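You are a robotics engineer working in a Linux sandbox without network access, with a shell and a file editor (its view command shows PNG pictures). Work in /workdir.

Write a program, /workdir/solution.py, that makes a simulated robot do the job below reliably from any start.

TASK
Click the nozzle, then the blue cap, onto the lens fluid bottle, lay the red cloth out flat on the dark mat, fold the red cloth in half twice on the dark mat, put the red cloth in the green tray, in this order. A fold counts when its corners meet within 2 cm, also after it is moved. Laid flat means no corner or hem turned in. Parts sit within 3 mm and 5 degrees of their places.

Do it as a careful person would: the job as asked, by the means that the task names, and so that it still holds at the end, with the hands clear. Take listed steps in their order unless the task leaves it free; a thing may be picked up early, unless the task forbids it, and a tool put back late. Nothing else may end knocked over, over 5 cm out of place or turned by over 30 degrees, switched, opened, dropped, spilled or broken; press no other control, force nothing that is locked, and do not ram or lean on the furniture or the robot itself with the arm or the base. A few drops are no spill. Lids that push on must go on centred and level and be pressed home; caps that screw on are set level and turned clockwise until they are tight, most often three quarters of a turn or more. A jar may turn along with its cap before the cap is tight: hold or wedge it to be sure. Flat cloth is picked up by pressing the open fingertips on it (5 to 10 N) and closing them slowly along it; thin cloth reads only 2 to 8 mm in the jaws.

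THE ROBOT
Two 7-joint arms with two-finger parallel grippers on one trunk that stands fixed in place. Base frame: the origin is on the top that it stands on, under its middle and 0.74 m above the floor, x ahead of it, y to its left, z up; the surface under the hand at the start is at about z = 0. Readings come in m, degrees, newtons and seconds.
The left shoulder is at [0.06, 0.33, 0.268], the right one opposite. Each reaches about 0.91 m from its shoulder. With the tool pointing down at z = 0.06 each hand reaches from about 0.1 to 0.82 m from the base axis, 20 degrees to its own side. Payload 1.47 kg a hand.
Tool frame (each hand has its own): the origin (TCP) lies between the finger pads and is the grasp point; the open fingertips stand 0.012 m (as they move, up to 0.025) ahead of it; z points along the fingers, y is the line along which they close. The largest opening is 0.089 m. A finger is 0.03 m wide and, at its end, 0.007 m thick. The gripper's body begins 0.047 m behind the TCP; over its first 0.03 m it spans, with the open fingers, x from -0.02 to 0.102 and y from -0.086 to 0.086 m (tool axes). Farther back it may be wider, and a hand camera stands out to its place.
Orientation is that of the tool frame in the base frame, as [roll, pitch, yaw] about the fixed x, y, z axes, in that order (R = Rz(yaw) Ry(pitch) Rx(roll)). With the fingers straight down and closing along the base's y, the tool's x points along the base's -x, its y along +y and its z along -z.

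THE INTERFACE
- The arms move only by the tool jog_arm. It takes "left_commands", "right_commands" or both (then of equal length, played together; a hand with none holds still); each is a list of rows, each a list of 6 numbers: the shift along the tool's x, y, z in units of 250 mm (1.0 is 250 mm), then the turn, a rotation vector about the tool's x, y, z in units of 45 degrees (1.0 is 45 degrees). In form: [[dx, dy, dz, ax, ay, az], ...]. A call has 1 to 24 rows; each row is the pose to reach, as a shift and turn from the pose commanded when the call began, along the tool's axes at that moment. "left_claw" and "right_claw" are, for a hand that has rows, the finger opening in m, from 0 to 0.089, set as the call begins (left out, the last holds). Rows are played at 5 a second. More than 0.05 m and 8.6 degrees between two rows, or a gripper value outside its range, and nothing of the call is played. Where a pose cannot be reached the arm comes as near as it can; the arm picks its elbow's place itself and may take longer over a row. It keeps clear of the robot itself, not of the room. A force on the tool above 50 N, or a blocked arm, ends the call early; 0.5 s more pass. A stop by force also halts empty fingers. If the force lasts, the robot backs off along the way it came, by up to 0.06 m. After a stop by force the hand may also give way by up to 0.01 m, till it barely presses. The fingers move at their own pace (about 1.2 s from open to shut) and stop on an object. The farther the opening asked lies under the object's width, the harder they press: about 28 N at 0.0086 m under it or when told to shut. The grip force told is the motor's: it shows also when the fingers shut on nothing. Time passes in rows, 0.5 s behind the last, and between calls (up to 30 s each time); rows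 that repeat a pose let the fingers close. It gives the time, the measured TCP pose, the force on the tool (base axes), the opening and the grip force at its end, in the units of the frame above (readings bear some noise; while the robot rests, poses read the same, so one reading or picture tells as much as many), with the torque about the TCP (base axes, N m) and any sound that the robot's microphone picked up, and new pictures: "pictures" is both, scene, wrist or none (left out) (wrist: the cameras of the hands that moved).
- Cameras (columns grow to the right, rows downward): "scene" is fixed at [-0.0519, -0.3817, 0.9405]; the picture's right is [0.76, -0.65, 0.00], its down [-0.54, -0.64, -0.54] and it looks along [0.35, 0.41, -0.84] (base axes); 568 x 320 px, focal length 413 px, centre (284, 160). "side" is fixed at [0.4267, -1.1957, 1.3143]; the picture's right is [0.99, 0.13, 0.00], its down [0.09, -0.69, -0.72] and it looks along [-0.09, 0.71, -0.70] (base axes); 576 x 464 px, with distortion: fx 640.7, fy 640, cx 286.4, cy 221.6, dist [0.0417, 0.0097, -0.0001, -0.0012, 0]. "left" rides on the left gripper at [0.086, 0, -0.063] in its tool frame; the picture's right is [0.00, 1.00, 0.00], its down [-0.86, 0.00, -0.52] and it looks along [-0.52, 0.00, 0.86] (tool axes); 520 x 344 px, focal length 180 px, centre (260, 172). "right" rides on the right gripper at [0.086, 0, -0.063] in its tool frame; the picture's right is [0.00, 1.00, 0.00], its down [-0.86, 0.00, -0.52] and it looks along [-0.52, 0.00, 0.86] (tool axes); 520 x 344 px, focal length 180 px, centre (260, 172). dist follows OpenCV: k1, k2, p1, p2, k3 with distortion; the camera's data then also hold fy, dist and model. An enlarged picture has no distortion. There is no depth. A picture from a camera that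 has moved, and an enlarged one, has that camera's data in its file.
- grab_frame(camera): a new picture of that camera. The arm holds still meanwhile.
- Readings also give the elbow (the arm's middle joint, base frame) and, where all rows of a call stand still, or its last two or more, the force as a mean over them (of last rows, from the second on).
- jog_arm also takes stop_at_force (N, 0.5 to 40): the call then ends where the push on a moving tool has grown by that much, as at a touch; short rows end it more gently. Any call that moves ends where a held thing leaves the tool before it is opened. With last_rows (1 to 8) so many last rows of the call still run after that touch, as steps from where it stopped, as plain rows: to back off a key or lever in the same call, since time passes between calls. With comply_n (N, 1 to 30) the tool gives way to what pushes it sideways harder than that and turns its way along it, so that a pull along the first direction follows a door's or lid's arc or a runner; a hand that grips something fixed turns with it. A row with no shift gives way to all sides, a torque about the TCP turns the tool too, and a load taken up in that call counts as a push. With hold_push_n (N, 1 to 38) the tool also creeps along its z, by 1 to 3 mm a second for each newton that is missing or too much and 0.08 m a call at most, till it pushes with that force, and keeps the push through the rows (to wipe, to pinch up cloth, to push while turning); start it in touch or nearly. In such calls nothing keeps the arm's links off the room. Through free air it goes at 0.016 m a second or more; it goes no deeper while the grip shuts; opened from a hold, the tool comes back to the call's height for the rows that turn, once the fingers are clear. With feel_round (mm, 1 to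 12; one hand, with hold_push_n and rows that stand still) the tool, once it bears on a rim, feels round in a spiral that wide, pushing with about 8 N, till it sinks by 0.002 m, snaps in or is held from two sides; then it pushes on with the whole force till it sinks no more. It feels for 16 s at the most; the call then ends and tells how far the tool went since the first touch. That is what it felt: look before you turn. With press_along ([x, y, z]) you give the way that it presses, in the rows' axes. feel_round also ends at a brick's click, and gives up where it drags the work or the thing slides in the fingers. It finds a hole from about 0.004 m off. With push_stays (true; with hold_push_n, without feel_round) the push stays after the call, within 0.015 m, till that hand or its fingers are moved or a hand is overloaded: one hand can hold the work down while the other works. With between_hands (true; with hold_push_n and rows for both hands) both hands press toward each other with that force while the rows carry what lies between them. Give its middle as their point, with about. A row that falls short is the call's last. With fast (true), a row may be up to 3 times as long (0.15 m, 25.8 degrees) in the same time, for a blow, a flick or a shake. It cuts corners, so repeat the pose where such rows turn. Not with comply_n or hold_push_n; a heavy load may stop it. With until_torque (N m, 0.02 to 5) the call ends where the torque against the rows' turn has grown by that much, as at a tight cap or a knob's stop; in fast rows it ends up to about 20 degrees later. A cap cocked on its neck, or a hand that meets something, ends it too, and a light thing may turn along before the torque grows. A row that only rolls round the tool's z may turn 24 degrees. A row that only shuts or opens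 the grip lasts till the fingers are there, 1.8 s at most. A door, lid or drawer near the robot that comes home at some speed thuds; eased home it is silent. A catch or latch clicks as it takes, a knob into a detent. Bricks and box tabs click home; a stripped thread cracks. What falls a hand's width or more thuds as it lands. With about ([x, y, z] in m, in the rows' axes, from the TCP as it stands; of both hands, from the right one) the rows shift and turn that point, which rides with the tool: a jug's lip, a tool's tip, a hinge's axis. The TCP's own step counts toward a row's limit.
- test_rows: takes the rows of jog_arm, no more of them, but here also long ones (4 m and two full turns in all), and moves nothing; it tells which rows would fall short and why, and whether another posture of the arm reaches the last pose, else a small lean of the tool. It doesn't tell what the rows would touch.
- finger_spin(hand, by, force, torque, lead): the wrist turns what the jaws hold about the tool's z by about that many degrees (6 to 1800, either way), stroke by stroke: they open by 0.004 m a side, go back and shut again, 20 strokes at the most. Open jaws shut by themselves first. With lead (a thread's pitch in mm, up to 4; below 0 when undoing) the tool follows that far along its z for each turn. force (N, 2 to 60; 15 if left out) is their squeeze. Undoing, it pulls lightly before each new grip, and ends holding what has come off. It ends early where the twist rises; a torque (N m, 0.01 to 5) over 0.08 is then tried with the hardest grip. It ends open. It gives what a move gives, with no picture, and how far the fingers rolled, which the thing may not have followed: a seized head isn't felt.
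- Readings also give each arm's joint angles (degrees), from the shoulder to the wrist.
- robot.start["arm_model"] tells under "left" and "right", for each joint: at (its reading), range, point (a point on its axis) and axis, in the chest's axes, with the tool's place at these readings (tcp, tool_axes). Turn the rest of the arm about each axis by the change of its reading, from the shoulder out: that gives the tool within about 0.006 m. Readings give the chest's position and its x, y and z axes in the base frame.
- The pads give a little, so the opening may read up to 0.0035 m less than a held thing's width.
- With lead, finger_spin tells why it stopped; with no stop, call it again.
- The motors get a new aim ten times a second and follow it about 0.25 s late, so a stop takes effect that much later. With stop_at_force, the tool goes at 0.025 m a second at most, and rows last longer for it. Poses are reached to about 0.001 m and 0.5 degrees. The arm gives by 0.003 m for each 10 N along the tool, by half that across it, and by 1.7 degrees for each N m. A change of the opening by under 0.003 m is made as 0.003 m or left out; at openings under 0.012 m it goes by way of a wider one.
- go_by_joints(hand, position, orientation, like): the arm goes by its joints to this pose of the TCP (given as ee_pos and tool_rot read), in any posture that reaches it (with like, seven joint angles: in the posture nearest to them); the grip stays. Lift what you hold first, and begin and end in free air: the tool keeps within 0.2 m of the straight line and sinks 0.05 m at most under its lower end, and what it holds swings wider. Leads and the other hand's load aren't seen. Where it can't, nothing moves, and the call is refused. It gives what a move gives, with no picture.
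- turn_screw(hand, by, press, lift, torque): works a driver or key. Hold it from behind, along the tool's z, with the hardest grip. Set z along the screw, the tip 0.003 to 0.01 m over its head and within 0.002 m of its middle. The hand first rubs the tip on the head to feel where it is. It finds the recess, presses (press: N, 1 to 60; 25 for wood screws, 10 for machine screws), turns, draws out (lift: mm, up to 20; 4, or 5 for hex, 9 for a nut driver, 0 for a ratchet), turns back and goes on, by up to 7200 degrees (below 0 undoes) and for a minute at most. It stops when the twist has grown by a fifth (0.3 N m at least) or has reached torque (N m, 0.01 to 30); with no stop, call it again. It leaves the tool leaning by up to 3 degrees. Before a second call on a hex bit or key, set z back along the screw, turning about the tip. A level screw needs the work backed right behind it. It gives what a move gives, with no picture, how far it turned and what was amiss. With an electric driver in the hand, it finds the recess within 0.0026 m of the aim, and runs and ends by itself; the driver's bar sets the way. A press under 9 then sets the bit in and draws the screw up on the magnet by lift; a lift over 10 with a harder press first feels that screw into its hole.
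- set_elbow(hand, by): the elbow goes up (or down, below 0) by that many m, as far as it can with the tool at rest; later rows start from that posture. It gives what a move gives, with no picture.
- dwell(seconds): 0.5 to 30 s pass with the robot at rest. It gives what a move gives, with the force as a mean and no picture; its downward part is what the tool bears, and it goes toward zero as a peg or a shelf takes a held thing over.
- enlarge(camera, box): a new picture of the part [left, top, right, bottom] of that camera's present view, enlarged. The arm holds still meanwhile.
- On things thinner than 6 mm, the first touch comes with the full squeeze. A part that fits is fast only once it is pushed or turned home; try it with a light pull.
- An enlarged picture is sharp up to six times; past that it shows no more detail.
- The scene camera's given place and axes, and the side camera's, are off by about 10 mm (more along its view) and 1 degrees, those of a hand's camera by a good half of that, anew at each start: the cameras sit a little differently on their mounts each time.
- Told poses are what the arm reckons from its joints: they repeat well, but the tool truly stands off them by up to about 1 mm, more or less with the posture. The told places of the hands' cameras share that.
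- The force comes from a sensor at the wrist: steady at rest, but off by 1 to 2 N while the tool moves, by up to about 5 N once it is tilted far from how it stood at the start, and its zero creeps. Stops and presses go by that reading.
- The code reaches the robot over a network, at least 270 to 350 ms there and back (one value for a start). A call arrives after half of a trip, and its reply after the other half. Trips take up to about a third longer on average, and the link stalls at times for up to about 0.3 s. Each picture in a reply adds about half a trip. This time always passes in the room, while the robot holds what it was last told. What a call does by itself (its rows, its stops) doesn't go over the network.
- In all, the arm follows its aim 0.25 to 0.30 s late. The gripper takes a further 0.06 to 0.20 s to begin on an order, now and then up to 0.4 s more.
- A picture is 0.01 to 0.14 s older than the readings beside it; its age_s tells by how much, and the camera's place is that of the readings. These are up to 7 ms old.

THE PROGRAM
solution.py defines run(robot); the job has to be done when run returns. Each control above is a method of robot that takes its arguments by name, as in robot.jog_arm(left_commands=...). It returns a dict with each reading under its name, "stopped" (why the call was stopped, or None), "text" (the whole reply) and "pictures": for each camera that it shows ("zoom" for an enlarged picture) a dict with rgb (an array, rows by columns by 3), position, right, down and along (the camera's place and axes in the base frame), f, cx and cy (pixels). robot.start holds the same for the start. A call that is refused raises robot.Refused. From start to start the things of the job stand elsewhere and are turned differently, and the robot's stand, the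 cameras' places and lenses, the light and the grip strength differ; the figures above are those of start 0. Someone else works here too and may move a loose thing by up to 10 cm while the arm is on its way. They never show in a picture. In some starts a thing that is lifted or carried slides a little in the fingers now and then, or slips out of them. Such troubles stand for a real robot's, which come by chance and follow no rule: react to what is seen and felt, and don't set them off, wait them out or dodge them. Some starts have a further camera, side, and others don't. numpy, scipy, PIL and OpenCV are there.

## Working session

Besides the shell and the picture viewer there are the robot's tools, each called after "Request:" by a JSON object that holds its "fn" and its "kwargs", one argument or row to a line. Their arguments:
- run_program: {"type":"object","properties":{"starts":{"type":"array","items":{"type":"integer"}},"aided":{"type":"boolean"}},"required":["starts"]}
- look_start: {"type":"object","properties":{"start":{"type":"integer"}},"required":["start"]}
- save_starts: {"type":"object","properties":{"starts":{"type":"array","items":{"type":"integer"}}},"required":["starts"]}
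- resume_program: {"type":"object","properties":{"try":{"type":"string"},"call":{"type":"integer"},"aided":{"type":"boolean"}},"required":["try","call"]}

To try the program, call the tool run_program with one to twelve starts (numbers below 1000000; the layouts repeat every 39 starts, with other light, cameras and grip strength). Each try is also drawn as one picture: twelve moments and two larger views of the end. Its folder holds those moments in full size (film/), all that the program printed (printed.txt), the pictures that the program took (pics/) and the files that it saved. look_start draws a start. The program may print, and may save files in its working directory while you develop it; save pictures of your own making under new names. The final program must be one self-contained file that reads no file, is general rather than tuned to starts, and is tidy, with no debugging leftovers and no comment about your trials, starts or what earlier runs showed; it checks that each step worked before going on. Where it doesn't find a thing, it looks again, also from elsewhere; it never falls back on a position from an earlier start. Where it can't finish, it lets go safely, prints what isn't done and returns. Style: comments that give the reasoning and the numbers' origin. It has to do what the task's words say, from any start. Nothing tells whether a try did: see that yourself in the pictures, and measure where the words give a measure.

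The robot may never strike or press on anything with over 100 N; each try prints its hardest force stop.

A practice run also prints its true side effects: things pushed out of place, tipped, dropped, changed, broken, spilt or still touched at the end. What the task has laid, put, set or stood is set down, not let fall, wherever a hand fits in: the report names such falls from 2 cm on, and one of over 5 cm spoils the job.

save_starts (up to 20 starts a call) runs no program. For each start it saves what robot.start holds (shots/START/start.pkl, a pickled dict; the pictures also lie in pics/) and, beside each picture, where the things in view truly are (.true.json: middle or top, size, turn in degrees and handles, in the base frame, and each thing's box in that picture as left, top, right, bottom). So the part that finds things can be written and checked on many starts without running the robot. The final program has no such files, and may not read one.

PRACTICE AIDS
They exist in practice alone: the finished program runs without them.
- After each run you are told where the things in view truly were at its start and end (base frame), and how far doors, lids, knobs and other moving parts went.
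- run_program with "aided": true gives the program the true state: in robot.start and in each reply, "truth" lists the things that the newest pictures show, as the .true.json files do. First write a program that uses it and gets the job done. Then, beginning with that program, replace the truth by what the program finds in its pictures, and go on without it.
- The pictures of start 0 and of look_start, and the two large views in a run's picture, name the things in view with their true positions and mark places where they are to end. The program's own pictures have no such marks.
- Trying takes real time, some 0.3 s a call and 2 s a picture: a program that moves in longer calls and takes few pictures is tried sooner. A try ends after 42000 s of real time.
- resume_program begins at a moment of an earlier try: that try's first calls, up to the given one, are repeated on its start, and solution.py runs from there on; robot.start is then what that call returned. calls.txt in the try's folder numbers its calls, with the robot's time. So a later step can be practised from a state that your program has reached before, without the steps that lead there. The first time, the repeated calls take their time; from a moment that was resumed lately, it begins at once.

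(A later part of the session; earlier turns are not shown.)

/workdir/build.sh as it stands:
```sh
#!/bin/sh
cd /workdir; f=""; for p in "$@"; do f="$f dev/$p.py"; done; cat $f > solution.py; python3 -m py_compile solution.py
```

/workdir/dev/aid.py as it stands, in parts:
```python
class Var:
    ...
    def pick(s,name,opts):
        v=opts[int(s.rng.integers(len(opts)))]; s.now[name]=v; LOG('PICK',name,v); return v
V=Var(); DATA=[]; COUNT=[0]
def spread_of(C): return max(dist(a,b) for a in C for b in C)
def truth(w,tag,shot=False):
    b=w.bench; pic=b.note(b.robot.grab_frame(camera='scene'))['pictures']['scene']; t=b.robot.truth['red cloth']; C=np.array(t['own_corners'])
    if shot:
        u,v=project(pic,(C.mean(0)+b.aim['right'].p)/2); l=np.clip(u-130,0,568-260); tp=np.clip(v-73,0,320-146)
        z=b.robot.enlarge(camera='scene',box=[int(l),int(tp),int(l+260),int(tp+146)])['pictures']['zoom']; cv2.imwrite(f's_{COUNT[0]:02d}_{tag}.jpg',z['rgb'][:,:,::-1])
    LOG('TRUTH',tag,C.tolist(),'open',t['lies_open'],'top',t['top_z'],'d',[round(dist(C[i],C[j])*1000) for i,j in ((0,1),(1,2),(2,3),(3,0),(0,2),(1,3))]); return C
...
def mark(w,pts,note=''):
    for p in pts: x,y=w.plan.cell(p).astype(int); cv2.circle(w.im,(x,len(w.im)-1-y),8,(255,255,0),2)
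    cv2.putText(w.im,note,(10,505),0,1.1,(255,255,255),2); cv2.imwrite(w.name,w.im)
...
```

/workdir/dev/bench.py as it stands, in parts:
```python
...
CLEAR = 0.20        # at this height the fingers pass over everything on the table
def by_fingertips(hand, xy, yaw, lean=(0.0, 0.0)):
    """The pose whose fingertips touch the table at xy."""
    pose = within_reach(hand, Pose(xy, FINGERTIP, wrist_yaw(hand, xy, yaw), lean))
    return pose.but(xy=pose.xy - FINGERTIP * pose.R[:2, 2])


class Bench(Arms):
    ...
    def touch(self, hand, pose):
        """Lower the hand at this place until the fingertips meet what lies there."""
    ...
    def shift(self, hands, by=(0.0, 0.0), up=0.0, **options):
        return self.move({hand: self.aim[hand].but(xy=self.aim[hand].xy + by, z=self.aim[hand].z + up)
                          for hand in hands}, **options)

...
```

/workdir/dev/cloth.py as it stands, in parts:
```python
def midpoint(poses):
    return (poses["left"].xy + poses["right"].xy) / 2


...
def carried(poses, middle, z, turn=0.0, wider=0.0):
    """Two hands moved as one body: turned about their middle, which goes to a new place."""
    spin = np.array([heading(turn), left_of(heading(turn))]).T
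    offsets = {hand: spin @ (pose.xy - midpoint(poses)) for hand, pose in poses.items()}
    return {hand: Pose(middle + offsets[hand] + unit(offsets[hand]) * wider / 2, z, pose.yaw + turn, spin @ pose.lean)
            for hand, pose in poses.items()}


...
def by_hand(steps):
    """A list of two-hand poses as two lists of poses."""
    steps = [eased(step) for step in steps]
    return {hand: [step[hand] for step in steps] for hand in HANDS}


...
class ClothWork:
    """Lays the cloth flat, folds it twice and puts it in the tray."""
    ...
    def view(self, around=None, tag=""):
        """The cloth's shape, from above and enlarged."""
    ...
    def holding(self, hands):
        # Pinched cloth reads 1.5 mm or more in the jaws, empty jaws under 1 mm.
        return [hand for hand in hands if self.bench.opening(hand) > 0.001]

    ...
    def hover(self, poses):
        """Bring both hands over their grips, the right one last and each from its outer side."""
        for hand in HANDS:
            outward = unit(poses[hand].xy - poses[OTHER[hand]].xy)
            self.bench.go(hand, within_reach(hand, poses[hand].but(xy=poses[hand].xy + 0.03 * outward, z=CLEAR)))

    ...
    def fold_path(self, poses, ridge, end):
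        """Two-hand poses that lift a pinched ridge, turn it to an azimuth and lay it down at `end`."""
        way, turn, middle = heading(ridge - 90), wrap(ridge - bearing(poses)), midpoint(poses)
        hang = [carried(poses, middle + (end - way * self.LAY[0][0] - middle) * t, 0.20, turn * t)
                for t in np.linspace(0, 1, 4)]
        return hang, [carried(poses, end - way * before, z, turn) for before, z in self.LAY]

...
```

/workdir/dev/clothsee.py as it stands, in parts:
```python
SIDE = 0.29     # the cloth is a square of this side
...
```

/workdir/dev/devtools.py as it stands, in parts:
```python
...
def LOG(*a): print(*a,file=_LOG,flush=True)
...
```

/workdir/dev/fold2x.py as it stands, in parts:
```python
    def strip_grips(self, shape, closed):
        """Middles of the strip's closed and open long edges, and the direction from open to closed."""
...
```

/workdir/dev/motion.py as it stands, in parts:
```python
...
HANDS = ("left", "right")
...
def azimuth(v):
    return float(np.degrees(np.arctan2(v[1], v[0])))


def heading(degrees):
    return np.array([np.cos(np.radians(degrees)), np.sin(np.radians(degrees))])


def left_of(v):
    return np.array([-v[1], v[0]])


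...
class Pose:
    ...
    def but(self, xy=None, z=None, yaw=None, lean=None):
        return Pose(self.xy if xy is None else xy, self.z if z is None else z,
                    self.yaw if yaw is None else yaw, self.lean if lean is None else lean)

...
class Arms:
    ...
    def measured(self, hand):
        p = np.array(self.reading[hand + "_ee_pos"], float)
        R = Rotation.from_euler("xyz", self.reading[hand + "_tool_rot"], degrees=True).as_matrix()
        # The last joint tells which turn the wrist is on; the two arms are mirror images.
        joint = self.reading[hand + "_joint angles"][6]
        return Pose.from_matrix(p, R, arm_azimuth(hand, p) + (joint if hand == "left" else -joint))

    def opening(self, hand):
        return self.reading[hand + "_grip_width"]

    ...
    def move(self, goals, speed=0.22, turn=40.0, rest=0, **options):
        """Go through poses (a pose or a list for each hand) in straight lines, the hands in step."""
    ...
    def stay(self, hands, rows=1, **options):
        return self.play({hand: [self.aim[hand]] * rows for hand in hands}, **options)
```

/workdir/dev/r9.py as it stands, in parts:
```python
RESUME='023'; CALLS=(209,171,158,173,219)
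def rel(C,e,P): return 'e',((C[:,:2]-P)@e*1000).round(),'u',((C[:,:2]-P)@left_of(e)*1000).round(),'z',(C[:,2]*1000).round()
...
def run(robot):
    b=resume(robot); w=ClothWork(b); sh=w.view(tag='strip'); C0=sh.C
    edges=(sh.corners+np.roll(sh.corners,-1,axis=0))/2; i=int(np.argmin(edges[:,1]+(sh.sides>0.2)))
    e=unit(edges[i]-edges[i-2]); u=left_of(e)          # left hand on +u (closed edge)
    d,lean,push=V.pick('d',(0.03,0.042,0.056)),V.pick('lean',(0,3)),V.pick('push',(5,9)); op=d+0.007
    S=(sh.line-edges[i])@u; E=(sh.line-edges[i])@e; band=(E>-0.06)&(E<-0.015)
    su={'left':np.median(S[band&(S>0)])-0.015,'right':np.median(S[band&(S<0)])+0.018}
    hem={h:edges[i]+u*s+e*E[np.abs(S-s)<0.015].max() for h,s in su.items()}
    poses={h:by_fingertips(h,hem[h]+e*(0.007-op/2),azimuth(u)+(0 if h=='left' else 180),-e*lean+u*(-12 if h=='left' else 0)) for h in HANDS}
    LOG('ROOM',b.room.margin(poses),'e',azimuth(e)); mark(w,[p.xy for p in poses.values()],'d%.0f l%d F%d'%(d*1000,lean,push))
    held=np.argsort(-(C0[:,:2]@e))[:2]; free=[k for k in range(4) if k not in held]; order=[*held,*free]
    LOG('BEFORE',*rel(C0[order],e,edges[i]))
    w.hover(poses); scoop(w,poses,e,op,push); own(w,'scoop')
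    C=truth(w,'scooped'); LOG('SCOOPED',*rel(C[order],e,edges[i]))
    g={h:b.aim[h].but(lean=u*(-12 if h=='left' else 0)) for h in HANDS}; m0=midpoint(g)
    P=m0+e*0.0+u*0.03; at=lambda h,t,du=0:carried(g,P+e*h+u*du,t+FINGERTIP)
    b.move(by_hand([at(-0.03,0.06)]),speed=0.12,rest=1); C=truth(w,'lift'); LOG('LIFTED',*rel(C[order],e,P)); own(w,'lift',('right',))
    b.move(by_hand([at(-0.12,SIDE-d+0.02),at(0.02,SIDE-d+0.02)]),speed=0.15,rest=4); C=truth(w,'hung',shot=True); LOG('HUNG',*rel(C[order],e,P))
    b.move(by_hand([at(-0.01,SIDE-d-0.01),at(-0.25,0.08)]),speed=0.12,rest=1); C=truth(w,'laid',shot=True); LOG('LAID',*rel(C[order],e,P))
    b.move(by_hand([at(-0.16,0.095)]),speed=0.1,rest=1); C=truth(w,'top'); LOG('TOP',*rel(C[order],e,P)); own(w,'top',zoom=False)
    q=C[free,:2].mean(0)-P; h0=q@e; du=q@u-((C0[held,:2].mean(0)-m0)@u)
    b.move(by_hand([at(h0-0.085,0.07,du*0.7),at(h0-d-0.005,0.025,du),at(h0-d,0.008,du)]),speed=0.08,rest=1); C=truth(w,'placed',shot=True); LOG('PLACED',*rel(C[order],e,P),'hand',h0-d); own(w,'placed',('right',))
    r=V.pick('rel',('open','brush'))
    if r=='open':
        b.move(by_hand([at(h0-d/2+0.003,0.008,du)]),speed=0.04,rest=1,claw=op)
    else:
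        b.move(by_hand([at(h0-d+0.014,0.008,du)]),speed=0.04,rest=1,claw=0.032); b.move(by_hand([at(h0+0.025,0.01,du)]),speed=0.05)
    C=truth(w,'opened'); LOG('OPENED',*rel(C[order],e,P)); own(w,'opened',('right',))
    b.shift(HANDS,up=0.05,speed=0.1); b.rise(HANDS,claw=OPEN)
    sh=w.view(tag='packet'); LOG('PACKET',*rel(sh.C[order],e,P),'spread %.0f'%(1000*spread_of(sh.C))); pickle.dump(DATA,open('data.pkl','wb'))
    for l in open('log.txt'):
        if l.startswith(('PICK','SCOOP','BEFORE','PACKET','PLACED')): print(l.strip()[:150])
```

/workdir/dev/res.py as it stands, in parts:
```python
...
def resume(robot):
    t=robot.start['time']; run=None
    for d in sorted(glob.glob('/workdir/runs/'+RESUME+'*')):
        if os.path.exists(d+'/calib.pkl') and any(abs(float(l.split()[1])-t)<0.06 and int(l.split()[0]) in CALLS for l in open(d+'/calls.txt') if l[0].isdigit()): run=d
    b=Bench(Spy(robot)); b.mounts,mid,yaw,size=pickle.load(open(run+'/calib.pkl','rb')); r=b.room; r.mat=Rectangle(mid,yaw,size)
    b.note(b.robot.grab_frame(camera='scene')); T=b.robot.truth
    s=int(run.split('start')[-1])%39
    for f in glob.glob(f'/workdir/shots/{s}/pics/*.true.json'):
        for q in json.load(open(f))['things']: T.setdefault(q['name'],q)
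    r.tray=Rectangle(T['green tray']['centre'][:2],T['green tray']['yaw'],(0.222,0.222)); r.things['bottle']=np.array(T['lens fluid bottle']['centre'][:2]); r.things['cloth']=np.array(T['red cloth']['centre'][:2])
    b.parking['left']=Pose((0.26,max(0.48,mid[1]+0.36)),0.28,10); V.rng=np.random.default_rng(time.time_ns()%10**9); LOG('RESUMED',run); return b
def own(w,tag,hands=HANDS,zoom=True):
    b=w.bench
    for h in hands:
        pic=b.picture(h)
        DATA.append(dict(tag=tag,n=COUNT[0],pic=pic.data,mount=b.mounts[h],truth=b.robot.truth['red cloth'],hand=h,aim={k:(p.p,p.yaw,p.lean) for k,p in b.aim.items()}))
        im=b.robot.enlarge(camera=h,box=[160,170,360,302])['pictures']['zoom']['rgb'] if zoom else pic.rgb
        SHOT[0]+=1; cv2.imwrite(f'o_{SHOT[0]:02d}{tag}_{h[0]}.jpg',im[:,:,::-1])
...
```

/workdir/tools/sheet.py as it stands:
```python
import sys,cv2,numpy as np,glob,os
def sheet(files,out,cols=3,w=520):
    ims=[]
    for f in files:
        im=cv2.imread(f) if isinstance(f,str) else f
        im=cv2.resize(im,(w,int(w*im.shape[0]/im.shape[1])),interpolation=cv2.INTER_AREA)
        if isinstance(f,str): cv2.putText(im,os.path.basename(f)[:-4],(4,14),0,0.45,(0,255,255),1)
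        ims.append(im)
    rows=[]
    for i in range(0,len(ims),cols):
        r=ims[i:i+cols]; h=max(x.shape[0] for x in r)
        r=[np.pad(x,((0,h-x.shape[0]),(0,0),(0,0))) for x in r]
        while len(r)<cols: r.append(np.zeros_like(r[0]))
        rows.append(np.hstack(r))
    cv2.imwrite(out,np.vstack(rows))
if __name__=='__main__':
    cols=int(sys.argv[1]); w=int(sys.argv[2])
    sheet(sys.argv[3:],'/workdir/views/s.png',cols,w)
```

View /workdir/views/s.png

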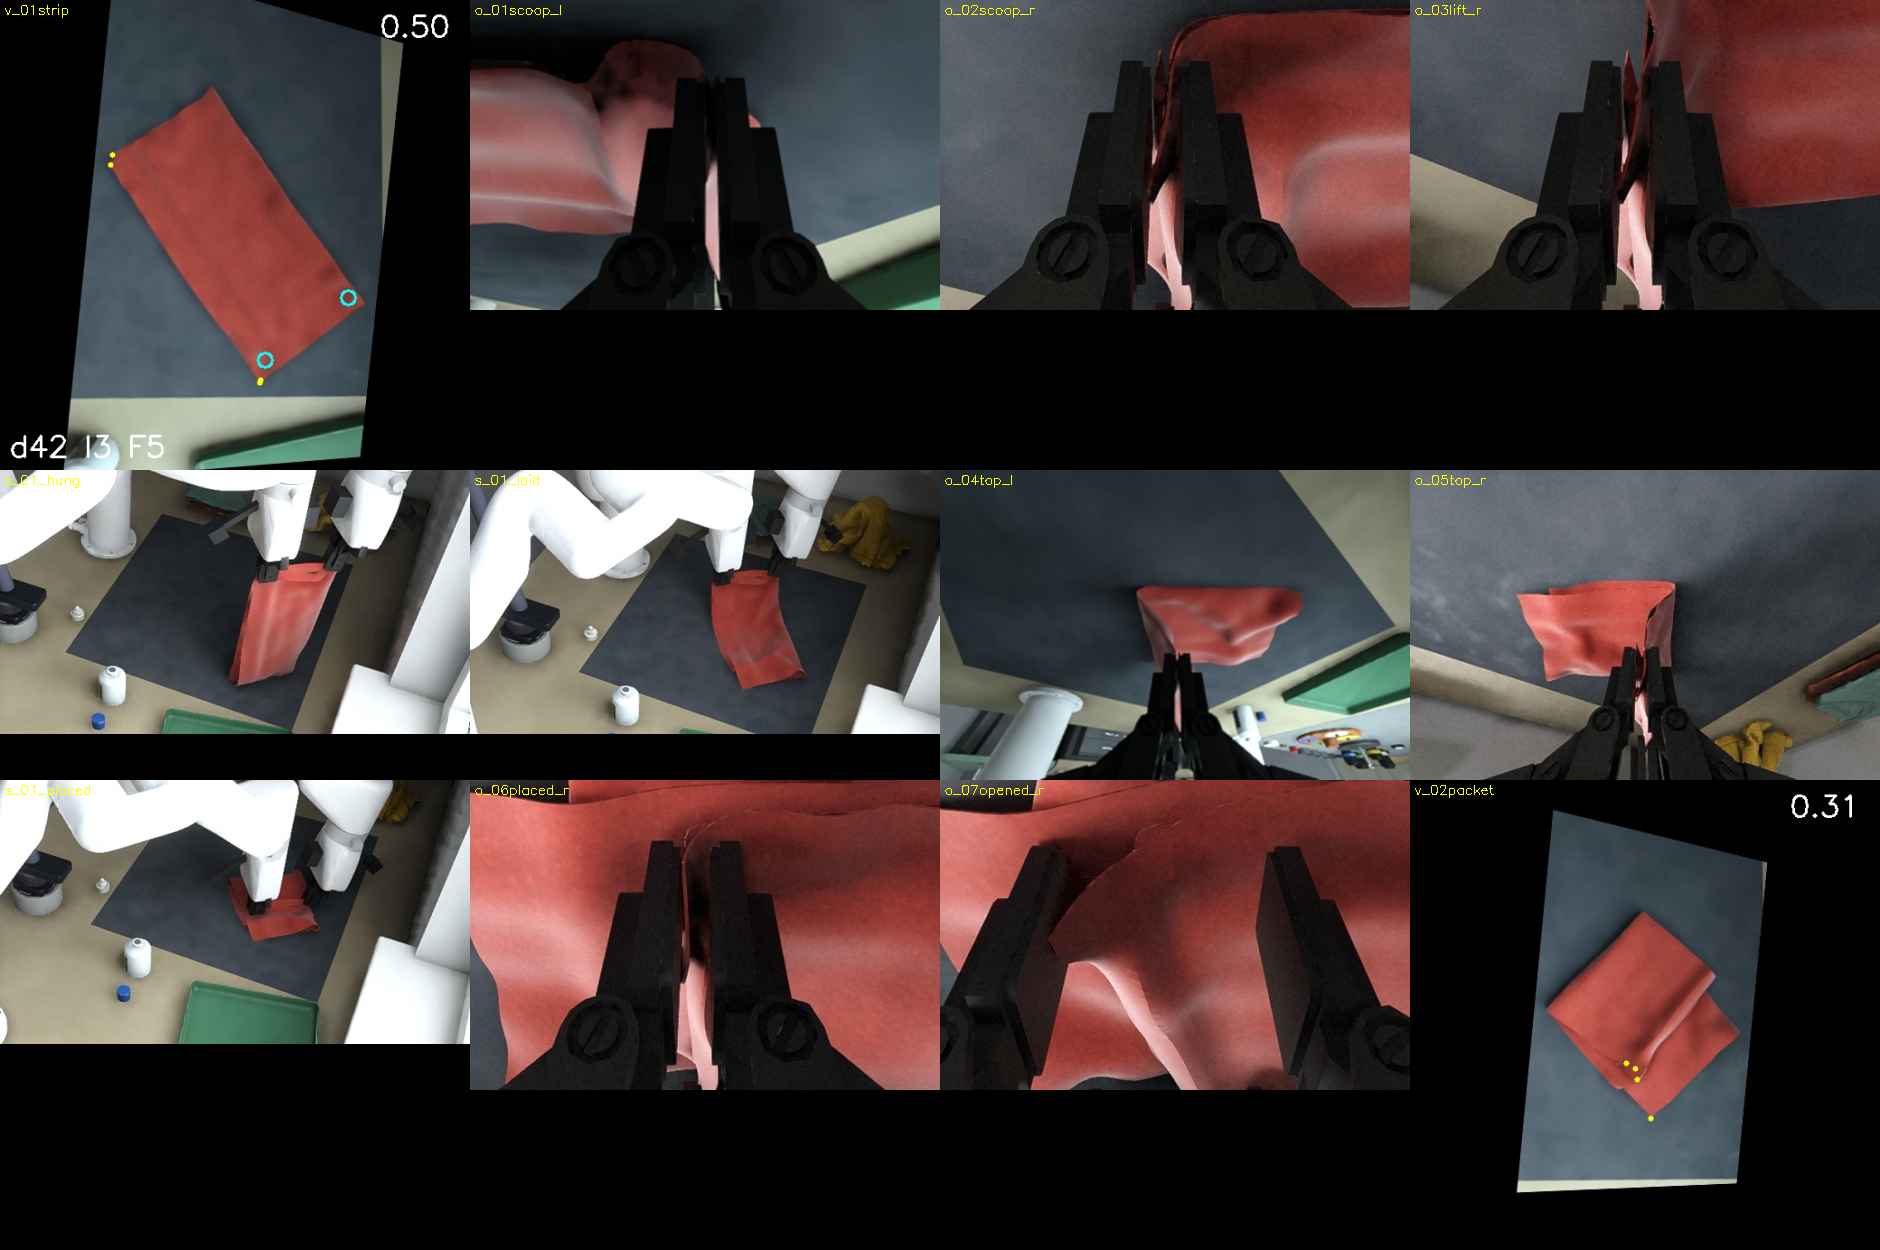

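```bash
cd /workdir && python3 - <<'E'
s=open('dev/r9.py').read()
s=s.replace("at(-0.12,SIDE-d+0.02),at(0.02,SIDE-d+0.02)]","at(-0.12,SIDE+0.01),at(0.05,SIDE+0.005)]")
s=s.replace("at(-0.01,SIDE-d-0.01),at(-0.25,0.08)]","at(0.04,SIDE-0.01),at(-0.03,SIDE-0.055),at(-0.24,0.09)]")
s=s.replace("at(h0-d-0.005,0.025,du),at(h0-d,0.008,du)]","at(h0-d-0.005,0.03,du),at(h0-d,0.016,du)]")
s=s.replace("at(h0-d/2+0.003,0.008,du)","at(h0-d/2+0.003,0.016,du)").replace("at(h0-d+0.014,0.008,du)","at(h0-d+0.014,0.016,du)").replace("at(h0+0.025,0.01,du)","at(h0+0.025,0.016,du)")
s=s.replace("V.pick('d',(0.03,0.042,0.056))","V.pick('d',(0.03,0.042))")
open('dev/r9.py','w').write(s)
s=open('dev/res.py').read()
s=s.replace("abs(float(l.split()[1])-t)<0.06","abs(float(l.split()[1])-t)<5")
open('dev/res.py','w').write(s)
E
./build.sh motion vision space clothsee bench cloth fold2x devtools aid aid2 res r9
```

```text
(no output)
```

Request:
{"fn": "resume_program", "kwargs": {
  "try": "023_start157",
  "call": 158,
  "aided": true
}}

```text
start 157: the program ran to its end; ended at 423 s after 52 calls; force stops 0; side effects: none; picture: runs/026_start157/film.png
truly, at the start (base frame, m): lens fluid bottle middle [0.261, -0.082, 0.037], turned -107.0 degrees; white dropper nozzle middle [0.107, 0.08, 0.014], turned 165.0 degrees; blue dropper cap middle [0.266, -0.152, 0.01], turned 27.0 degrees; red cloth middle [0.202, -0.256, 0.014], its own corners [[0.13, -0.196, 0.002], [0.093, -0.235, 0.001], [0.185, -0.386, 0.001], [0.312, -0.322, 0.001]], 29% lying open; dark mat top [0.355, 0.23, 0.0], turned 90.0 degrees; cloth tray top [0.499, -0.165, 0.004], turned -78.0 degrees; green tray middle [0.499, -0.165, 0.011], turned -78.0 degrees
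truly, at the end (base frame, m): lens fluid bottle middle [0.261, -0.082, 0.037], turned -107.0 degrees; white dropper nozzle middle [0.107, 0.08, 0.014], turned 165.0 degrees; blue dropper cap middle [0.266, -0.152, 0.01], turned 27.0 degrees; red cloth middle [0.517, 0.207, 0.009], its own corners [[0.577, 0.111, 0.001], [0.414, 0.121, 0.001], [0.535, 0.098, 0.008], [0.485, 0.236, 0.019]], 33% lying open; dark mat top [0.355, 0.23, 0.0], turned 90.0 degrees; cloth tray top [0.499, -0.165, 0.004], turned -78.0 degrees; green tray middle [0.499, -0.165, 0.011], turned -78.0 degrees; pegged wooden platter middle [0.255, -0.57, 0.019], turned -90.0 degrees
PICK d 0.042
PICK lean 3
PICK push 9
BEFORE e [   2.    0. -297. -290.] u [-65. -63. -51. -59.] z [4. 1. 1. 6.]
SCOOP [('left', 0.004, 3.6), ('right', 0.0097, 17.7)]
SCOOPED e [ -34.  -36. -298. -291.] u [-68. -57. -56. -62.] z [34.  1.  1.  7.]
PLACED e [ -46. -122.   31.  -72.] u [ 10.  75.  77. -51.] z [26. 19.  1.  1.] hand -0.05046249223774979
PICK rel open
PACKET e [  17. -124.   31.  -72.] u [ 34.  74.  76. -51.] z [ 8. 19.  1.  1.] spread 163
```

```bash
cd /workdir; d=$(ls -d runs/0*_start* | tail -1); grep -vE '^(TRUTH|  #)' $d/log.txt | cut -c1-200; python3 tools/sheet.py 4 400 $(ls -tr $d/[osv]_*.jpg)
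```

```text
RESUMED /workdir/runs/023_start79
LOOK 1 strip call 4 t 358.1 area 0.492 open 0.5 top 0.018 sides [140. 296. 144. 285.] miss [-1.  7.  4.  0.] d [12, 292, 4, 298, 300, 290] [(2, 87), (None, 89), (None, 83), (1, 99)]
PICK d 0.042
PICK lean 3
PICK push 9
ROOM -0.023994170634392686 e -54.44759948288378
BEFORE e [   2.    0. -297. -290.] u [-65. -63. -51. -59.] z [4. 1. 1. 6.]
SCOOP [('left', 0.004, 3.6), ('right', 0.0097, 17.7)]
SCOOPED e [ -34.  -36. -298. -291.] u [-68. -57. -56. -62.] z [34.  1.  1.  7.]
LIFTED e [ -23.  -22. -249. -239.] u [-72. -60. -93. -99.] z [84. 49.  1.  7.]
HUNG e [56. 64. 83. 46.] u [-74.  43.  77. -41.] z [314. 195.   1.  32.]
LAID e [-235. -178.   16.  -33.] u [-75.  19.  90. -57.] z [109.   9.   1.   1.]
TOP e [-154. -176.   16.  -33.] u [-75.  18.  90. -57.] z [111.   2.   1.   1.]
PLACED e [ -46. -122.   31.  -72.] u [ 10.  75.  77. -51.] z [26. 19.  1.  1.] hand -0.05046249223774979
PICK rel open
OPENED e [   0. -123.   30.  -72.] u [ 26.  74.  76. -51.] z [28. 19.  1.  1.]
LOOK 2 packet call 52 t 421.6 area 0.330 open 0.33 top 0.036 sides [212. 179. 212. 179.] miss [14. 24. 82. 29.] d [163, 123, 147, 156, 45, 136] [(0, 93), (None, 103), (None, 130), (None, 93), (None, 9
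PACKET e [  17. -124.   31.  -72.] u [ 34.  74.  76. -51.] z [ 8. 19.  1.  1.] spread 163
```

View /workdir/views/s.png

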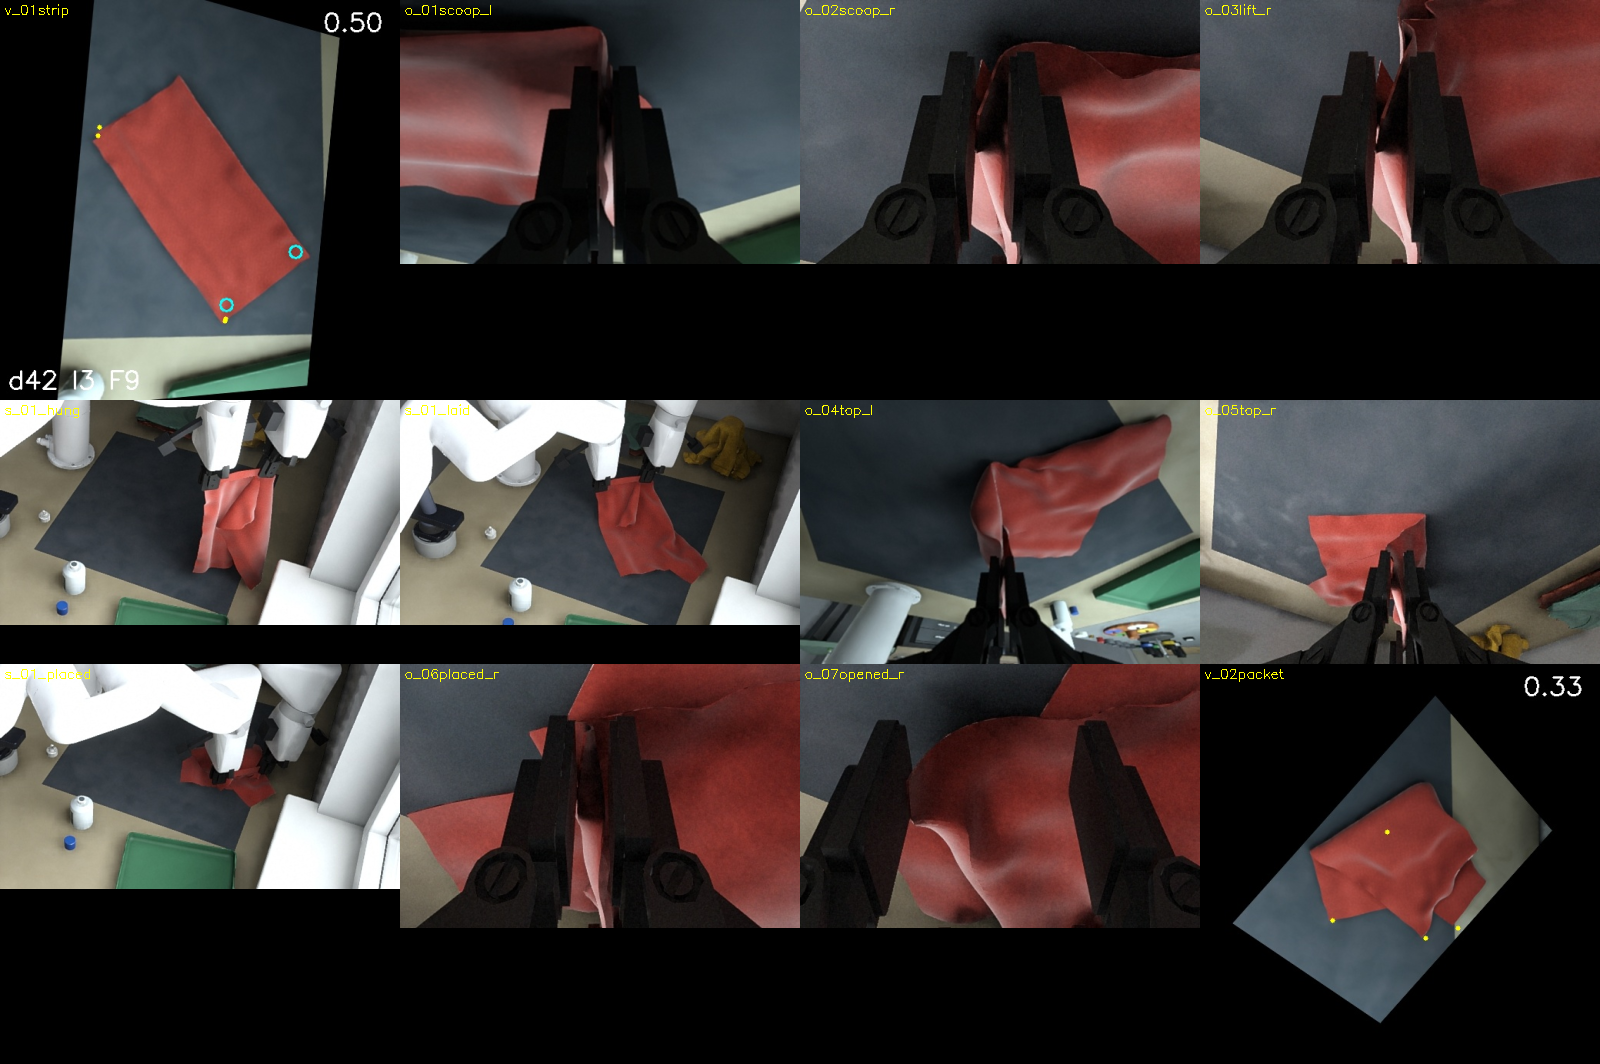

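```bash
cd /workdir && python3 - <<'E'
s=open('dev/r9.py').read()
s=s.replace("V.pick('d',(0.03,0.042))","V.pick('d',(0.058,0.064))").replace("CALLS=(209,171,158,173,219)","CALLS={'157':158,'47':209,'83':171}")
s=s.replace("('PICK','SCOOP','BEFORE','PACKET','PLACED')","('PICK','SCOOP','PACKET','PLACED','HUNG')")
s=s.replace("SIDE+0.01),at(0.05,SIDE+0.005)]","SIDE-d+0.045),at(0.05,SIDE-d+0.04)]").replace("at(0.04,SIDE-0.01),at(-0.03,SIDE-0.055)","at(0.04,SIDE-d+0.025),at(-0.03,SIDE-d-0.02)").replace("at(-0.16,0.095)","at(-0.15,0.085)").replace("at(h0-0.085,0.07,du*0.7)","at(h0-0.10,0.065,du*0.7)")
s=s.replace("P=m0+e*0.0+u*0.03","P=m0+e*0.02")
open('dev/r9.py','w').write(s)
s=open('dev/res.py').read()
s=s.replace("int(l.split()[0]) in CALLS","int(l.split()[0])==CALLS.get(d.split('start')[-1])")
open('dev/res.py','w').write(s)
E
./build.sh motion vision space clothsee bench cloth fold2x devtools aid aid2 res r9; for s in 83 157 47; do grep -E '^PINCH' runs/023_start$s/log.txt | tail -1; done; for d in runs/022_start*; do grep -E -A25 '^FOLD2' $d/log.txt | grep -E '^PINCH' | head -2 | tr '\n' ' '; grep -m1 'STAGE fold2' $d/log.txt; done
```

```text
PINCH [('left', 0.0023, 27.8), ('right', 0.0108, 28.1)]
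PINCH [('left', 0.004, 3.7), ('right', 0.0108, 27.9)]
PINCH [('left', 0.0022, 27.3), ('right', 0.0032, 28.0)]
PINCH [('right', 0.0017, 27.4)] STAGE fold2 spread 120
PINCH [('right', 0.0012, 27.9)] STAGE fold2 spread 94
PINCH [('right', 0.0108, 27.4)] PINCH [('left', 0.0036, 5.1)] STAGE fold2 spread 96
PINCH [('right', 0.0108, 22.5)] STAGE fold2 spread 168
PINCH [('right', 0.0096, 28.5)] STAGE fold2 spread 44
PINCH [('right', 0.0086, 27.7)] PINCH [('left', 0.0023, 28.0)] STAGE fold2 spread 40
PINCH [('right', 0.0032, 6.6)] PINCH [('left', 0.0028, 9.5)] STAGE fold2 spread 43
```

Request:
{"fn": "resume_program", "kwargs": {
  "try": "023_start157",
  "call": 158,
  "aided": true
}}

```text
start 157: the program ran to its end; ended at 427 s after 51 calls; force stops 0; side effects: none; picture: runs/027_start157/film.png
truly, at the start (base frame, m): lens fluid bottle middle [0.261, -0.082, 0.037], turned -107.0 degrees; white dropper nozzle middle [0.107, 0.08, 0.014], turned 165.0 degrees; blue dropper cap middle [0.266, -0.152, 0.01], turned 27.0 degrees; red cloth middle [0.202, -0.256, 0.014], its own corners [[0.13, -0.196, 0.002], [0.093, -0.235, 0.001], [0.185, -0.386, 0.001], [0.312, -0.322, 0.001]], 29% lying open; dark mat top [0.355, 0.23, 0.0], turned 90.0 degrees; cloth tray top [0.499, -0.165, 0.004], turned -78.0 degrees; green tray middle [0.499, -0.165, 0.011], turned -78.0 degrees
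truly, at the end (base frame, m): lens fluid bottle middle [0.261, -0.082, 0.037], turned -107.0 degrees; white dropper nozzle middle [0.107, 0.08, 0.014], turned 165.0 degrees; blue dropper cap middle [0.266, -0.152, 0.01], turned 27.0 degrees; red cloth middle [0.418, 0.172, 0.005], its own corners [[0.425, 0.08, 0.001], [0.379, 0.082, 0.001], [0.395, 0.091, 0.002], [0.392, 0.099, 0.002]], 26% lying open; dark mat top [0.355, 0.23, 0.0], turned 90.0 degrees; cloth tray top [0.499, -0.165, 0.004], turned -78.0 degrees; green tray middle [0.499, -0.165, 0.011], turned -78.0 degrees; pegged wooden platter middle [0.255, -0.57, 0.019], turned -90.0 degrees
PICK d 0.058
PICK lean 0
PICK push 9
SCOOP [('left', 0.0029, 28.4), ('right', 0.0032, 5.0)]
SCOOPED e [ -54.  -55. -295. -287.] u [-75. -70. -68. -75.] z [21. 19.  1.  7.]
HUNG e [53. 53. 38. 26.] u [-77. -71. -40. -67.] z [282. 280.  18.  38.]
PLACED e [-103. -103.  -35.  -62.] u [-65. -58. -40. -77.] z [27. 25.  1.  1.] hand -0.10640575746392819
PICK rel brush
PACKET e [-62. -70. -36. -64.] u [-60. -58. -42. -79.] z [2. 2. 1. 1.] spread 46
```

Request:
{"fn": "resume_program", "kwargs": {
  "try": "023_start157",
  "call": 158,
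  "aided": true
}}

```text
start 157: the program ran to its end; ended at 428 s after 51 calls; force stops 0; side effects: none; picture: runs/028_start157/film.png
truly, at the start (base frame, m): lens fluid bottle middle [0.261, -0.082, 0.037], turned -107.0 degrees; white dropper nozzle middle [0.107, 0.08, 0.014], turned 165.0 degrees; blue dropper cap middle [0.266, -0.152, 0.01], turned 27.0 degrees; red cloth middle [0.202, -0.256, 0.014], its own corners [[0.13, -0.196, 0.002], [0.093, -0.235, 0.001], [0.185, -0.386, 0.001], [0.312, -0.322, 0.001]], 29% lying open; dark mat top [0.355, 0.23, 0.0], turned 90.0 degrees; cloth tray top [0.499, -0.165, 0.004], turned -78.0 degrees; green tray middle [0.499, -0.165, 0.011], turned -78.0 degrees
truly, at the end (base frame, m): lens fluid bottle middle [0.261, -0.082, 0.037], turned -107.0 degrees; white dropper nozzle middle [0.107, 0.08, 0.014], turned 165.0 degrees; blue dropper cap middle [0.266, -0.152, 0.01], turned 27.0 degrees; red cloth middle [0.436, 0.164, 0.006], its own corners [[0.409, 0.071, 0.001], [0.372, 0.088, 0.001], [0.385, 0.114, 0.002], [0.389, 0.125, 0.002]], 26% lying open; dark mat top [0.355, 0.23, 0.0], turned 90.0 degrees; cloth tray top [0.499, -0.165, 0.004], turned -78.0 degrees; green tray middle [0.499, -0.165, 0.011], turned -78.0 degrees; pegged wooden platter middle [0.255, -0.57, 0.019], turned -90.0 degrees
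PICK d 0.064
PICK lean 3
PICK push 9
SCOOP [('left', 0.0055, 5.6), ('right', 0.004, 3.4)]
SCOOPED e [ -60.  -52. -304. -295.] u [-69. -52. -63. -71.] z [11.  1.  1.  7.]
HUNG e [55. 58. 51. 42.] u [-71. -57. -46. -70.] z [267. 254.  13.  33.]
PLACED e [-103.  -99.  -31.  -56.] u [-56. -41. -42. -74.] z [16.  3.  1.  1.] hand -0.1078102792480856
PICK rel brush
PACKET e [-80. -87. -31. -67.] u [-56. -46. -61. -82.] z [2. 2. 1. 1.] spread 58
```

```bash
cd /workdir; python3 tools/sheet.py 6 320 $(for d in $(ls -d runs/0*_start* | tail -2); do ls -tr $d/[osv]_*.jpg; done)
```

```text
(no output)
```

View /workdir/views/s.png

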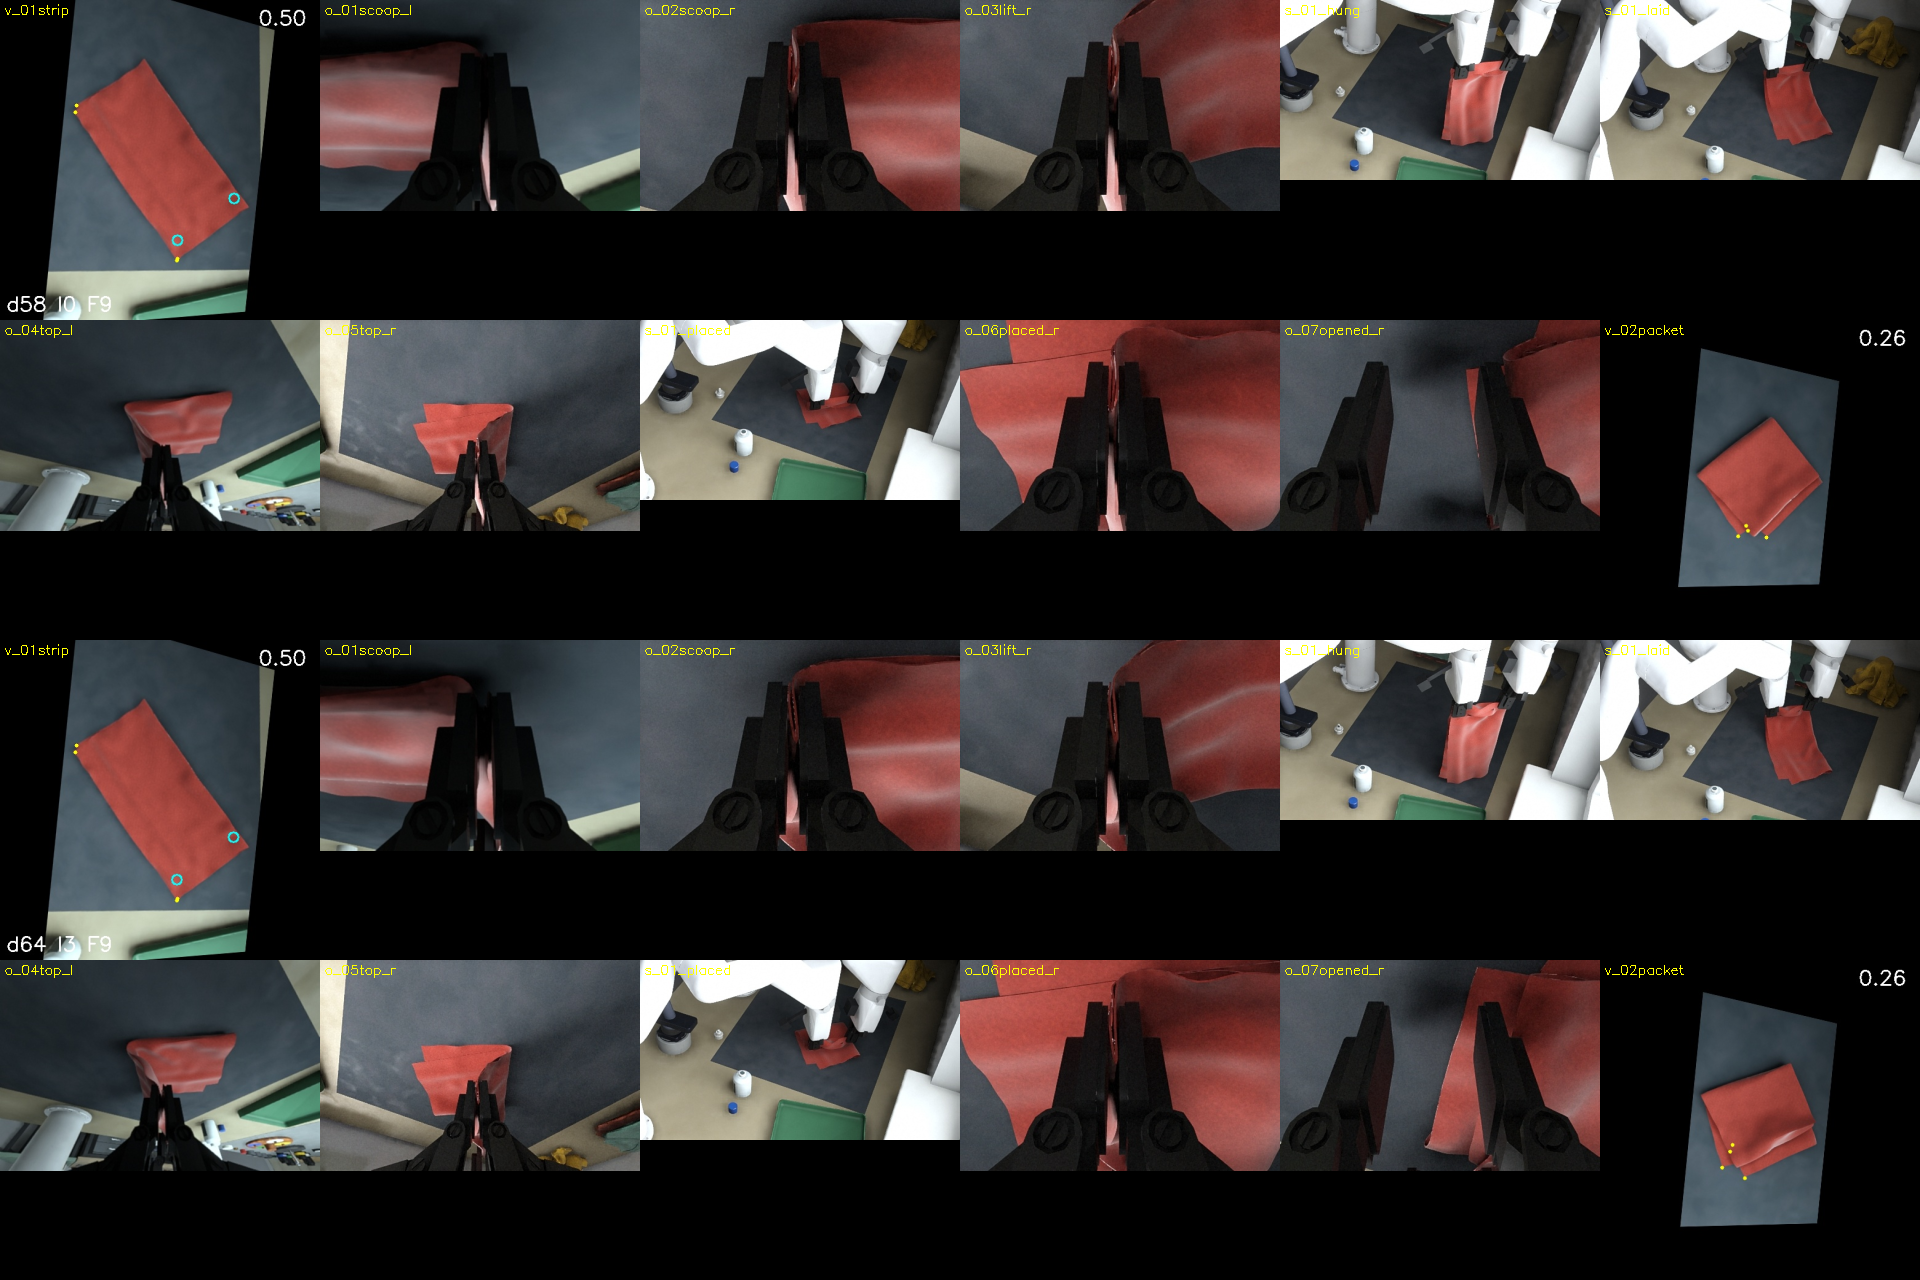

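```bash
cd /workdir
cat > dev/r10.py <<'E'
RESUME='023'; CALLS={'157':158,'47':209,'83':171}
def rel(C,e,P): return 'e',((C[:,:2]-P)@e*1000).round(),'u',((C[:,:2]-P)@left_of(e)*1000).round(),'z',(C[:,2]*1000).round()
def tip_length(op): return float(np.interp(op,(0.02,0.04,0.05,0.061,0.071,0.08,0.089),(0.025,0.024,0.0226,0.0206,0.0182,0.0153,0.012)))
def pinch2(w,poses,op,push,draw,lift,steps=4,shots=True):
    b=w.bench; hands=list(poses)
    b.move({h:p.but(z=0.042) for h,p in poses.items()},claw=op,rest=1)
    for h,p in poses.items(): b.touch(h,p)
    b.stay(hands,3,hold_push_n=push)
    for width in np.linspace(op,op-draw,steps+1)[1:]:
        b.move({h:p.but(z=b.aim[h].z) for h,p in poses.items()},rest=1,hold_push_n=push,claw=width)
    if shots: own(w,'tent')
    z={h:b.aim[h].z for h in hands}
    b.move({h:p.but(z=z[h]+lift+0.00022*push) for h,p in poses.items()},speed=0.05,rest=1)
    b.stay(hands,claw=0.0); LOG('Z',[(z[h].round(4),b.measured(h).z.round(4)) for h in hands])
    b.shift(hands,up=0.015,speed=0.1,rest=1)
    LOG('PINCH',[(h,b.opening(h),b.reading[h+'_grasp_force']) for h in hands]); return w.holding(hands)
def run(robot):
    b=resume(robot); w=ClothWork(b); sh=w.view(tag='strip'); C0=sh.C
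    shut,free,u=w.strip_grips(sh,heading(35)); ridge=azimuth(u); e=-left_of(u); P=(shut+free)/2
    op,push,draw,lift=V.pick('op',(0.07,0.078)),V.pick('push',(7,11)),V.pick('draw',(0.032,0.04)),V.pick('lift',(0.005,0.008))
    poses={'left':by_fingertips('left',shut-u*0.015,ridge,-u*8),'right':by_fingertips('right',free+u*0.02,ridge+180,u*2)}
    order=np.argsort(C0[:,:2]@e); LOG('BEFORE',*rel(C0[order],e,P)); mark(w,[p.xy for p in poses.values()],'op%.0f F%d'%(op*1000,push))
    w.hover(poses); pinch2(w,poses,op,push,draw,lift); own(w,'shut')
    LOG('SHUT',*rel(truth(w,'shut')[order],e,P))
    b.move(carried(poses,midpoint(poses),0.085),speed=0.08,rest=1); LOG('LIFTED',*rel(truth(w,'lift')[order],e,P)); own(w,'lift',zoom=False)
    end=midpoint(poses)+e*0.10; hang,lay=w.fold_path(poses,ridge,end)
    b.move(by_hand(hang+lay[:1]),speed=0.1,turn=25,rest=3); LOG('HUNG',*rel(truth(w,'hung',shot=True)[order],e,P))
    b.move(by_hand(lay[1:]),speed=0.12,rest=1); LOG('LAID',*rel(truth(w,'laid')[order],e,P)); own(w,'laid',zoom=False)
    at=lambda before,z:carried(lay[-1],end-e*before,z)
    b.stay(HANDS,2,claw=0.025); b.move(by_hand([at(-0.02,0.04),at(-0.025,CLEAR)]),speed=0.08)
    sh=w.view(tag='packet'); LOG('PACKET',*rel(sh.C[order],e,P),'spread %.0f'%(1000*spread_of(sh.C))); pickle.dump(DATA,open('data.pkl','wb'))
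    print(V.now)
    for l in open('log.txt'):
        if l.startswith(('PINCH','BEFORE','SHUT','LIFTED','PACKET')): print(l.strip()[:150])
E
./build.sh motion vision space clothsee bench cloth fold2x devtools aid aid2 res r10
```

```text
(no output)
```

Request:
{"fn": "resume_program", "kwargs": {
  "try": "023_start157",
  "call": 158,
  "aided": true
}}

```text
start 157: the program ran to its end; ended at 417 s after 45 calls; force stops 0; side effects: none; picture: runs/029_start157/film.png
truly, at the start (base frame, m): lens fluid bottle middle [0.261, -0.082, 0.037], turned -107.0 degrees; white dropper nozzle middle [0.107, 0.08, 0.014], turned 165.0 degrees; blue dropper cap middle [0.266, -0.152, 0.01], turned 27.0 degrees; red cloth middle [0.202, -0.256, 0.014], its own corners [[0.13, -0.196, 0.002], [0.093, -0.235, 0.001], [0.185, -0.386, 0.001], [0.312, -0.322, 0.001]], 29% lying open; dark mat top [0.355, 0.23, 0.0], turned 90.0 degrees; cloth tray top [0.499, -0.165, 0.004], turned -78.0 degrees; green tray middle [0.499, -0.165, 0.011], turned -78.0 degrees
truly, at the end (base frame, m): lens fluid bottle middle [0.261, -0.082, 0.037], turned -107.0 degrees; white dropper nozzle middle [0.107, 0.08, 0.014], turned 165.0 degrees; blue dropper cap middle [0.266, -0.152, 0.01], turned 27.0 degrees; red cloth middle [0.439, 0.129, 0.004], its own corners [[0.345, 0.166, 0.003], [0.346, 0.144, 0.012], [0.343, 0.144, 0.001], [0.344, 0.154, 0.002]], 28% lying open; dark mat top [0.355, 0.23, 0.0], turned 90.0 degrees; cloth tray top [0.499, -0.165, 0.004], turned -78.0 degrees; green tray middle [0.499, -0.165, 0.011], turned -78.0 degrees; pegged wooden platter middle [0.255, -0.57, 0.019], turned -90.0 degrees
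{'op': 0.07, 'push': 7, 'draw': 0.04, 'lift': 0.008}
BEFORE e [-150. -142.  148.  150.] u [-59. -67. -67. -70.] z [1. 6. 1. 4.]
PINCH [('left', 0.0029, 27.9), ('right', 0.0116, 28.0)]
SHUT e [-124. -116.  117.  120.] u [-60. -67. -68. -66.] z [1. 7. 1. 5.]
LIFTED e [-98. -91.  92.  95.] u [-60. -66. -71. -70.] z [1. 6. 1. 4.]
PACKET e [-43. -24. -33. -26.] u [-54. -65. -61. -68.] z [ 3. 12.  2.  1.] spread 24
```

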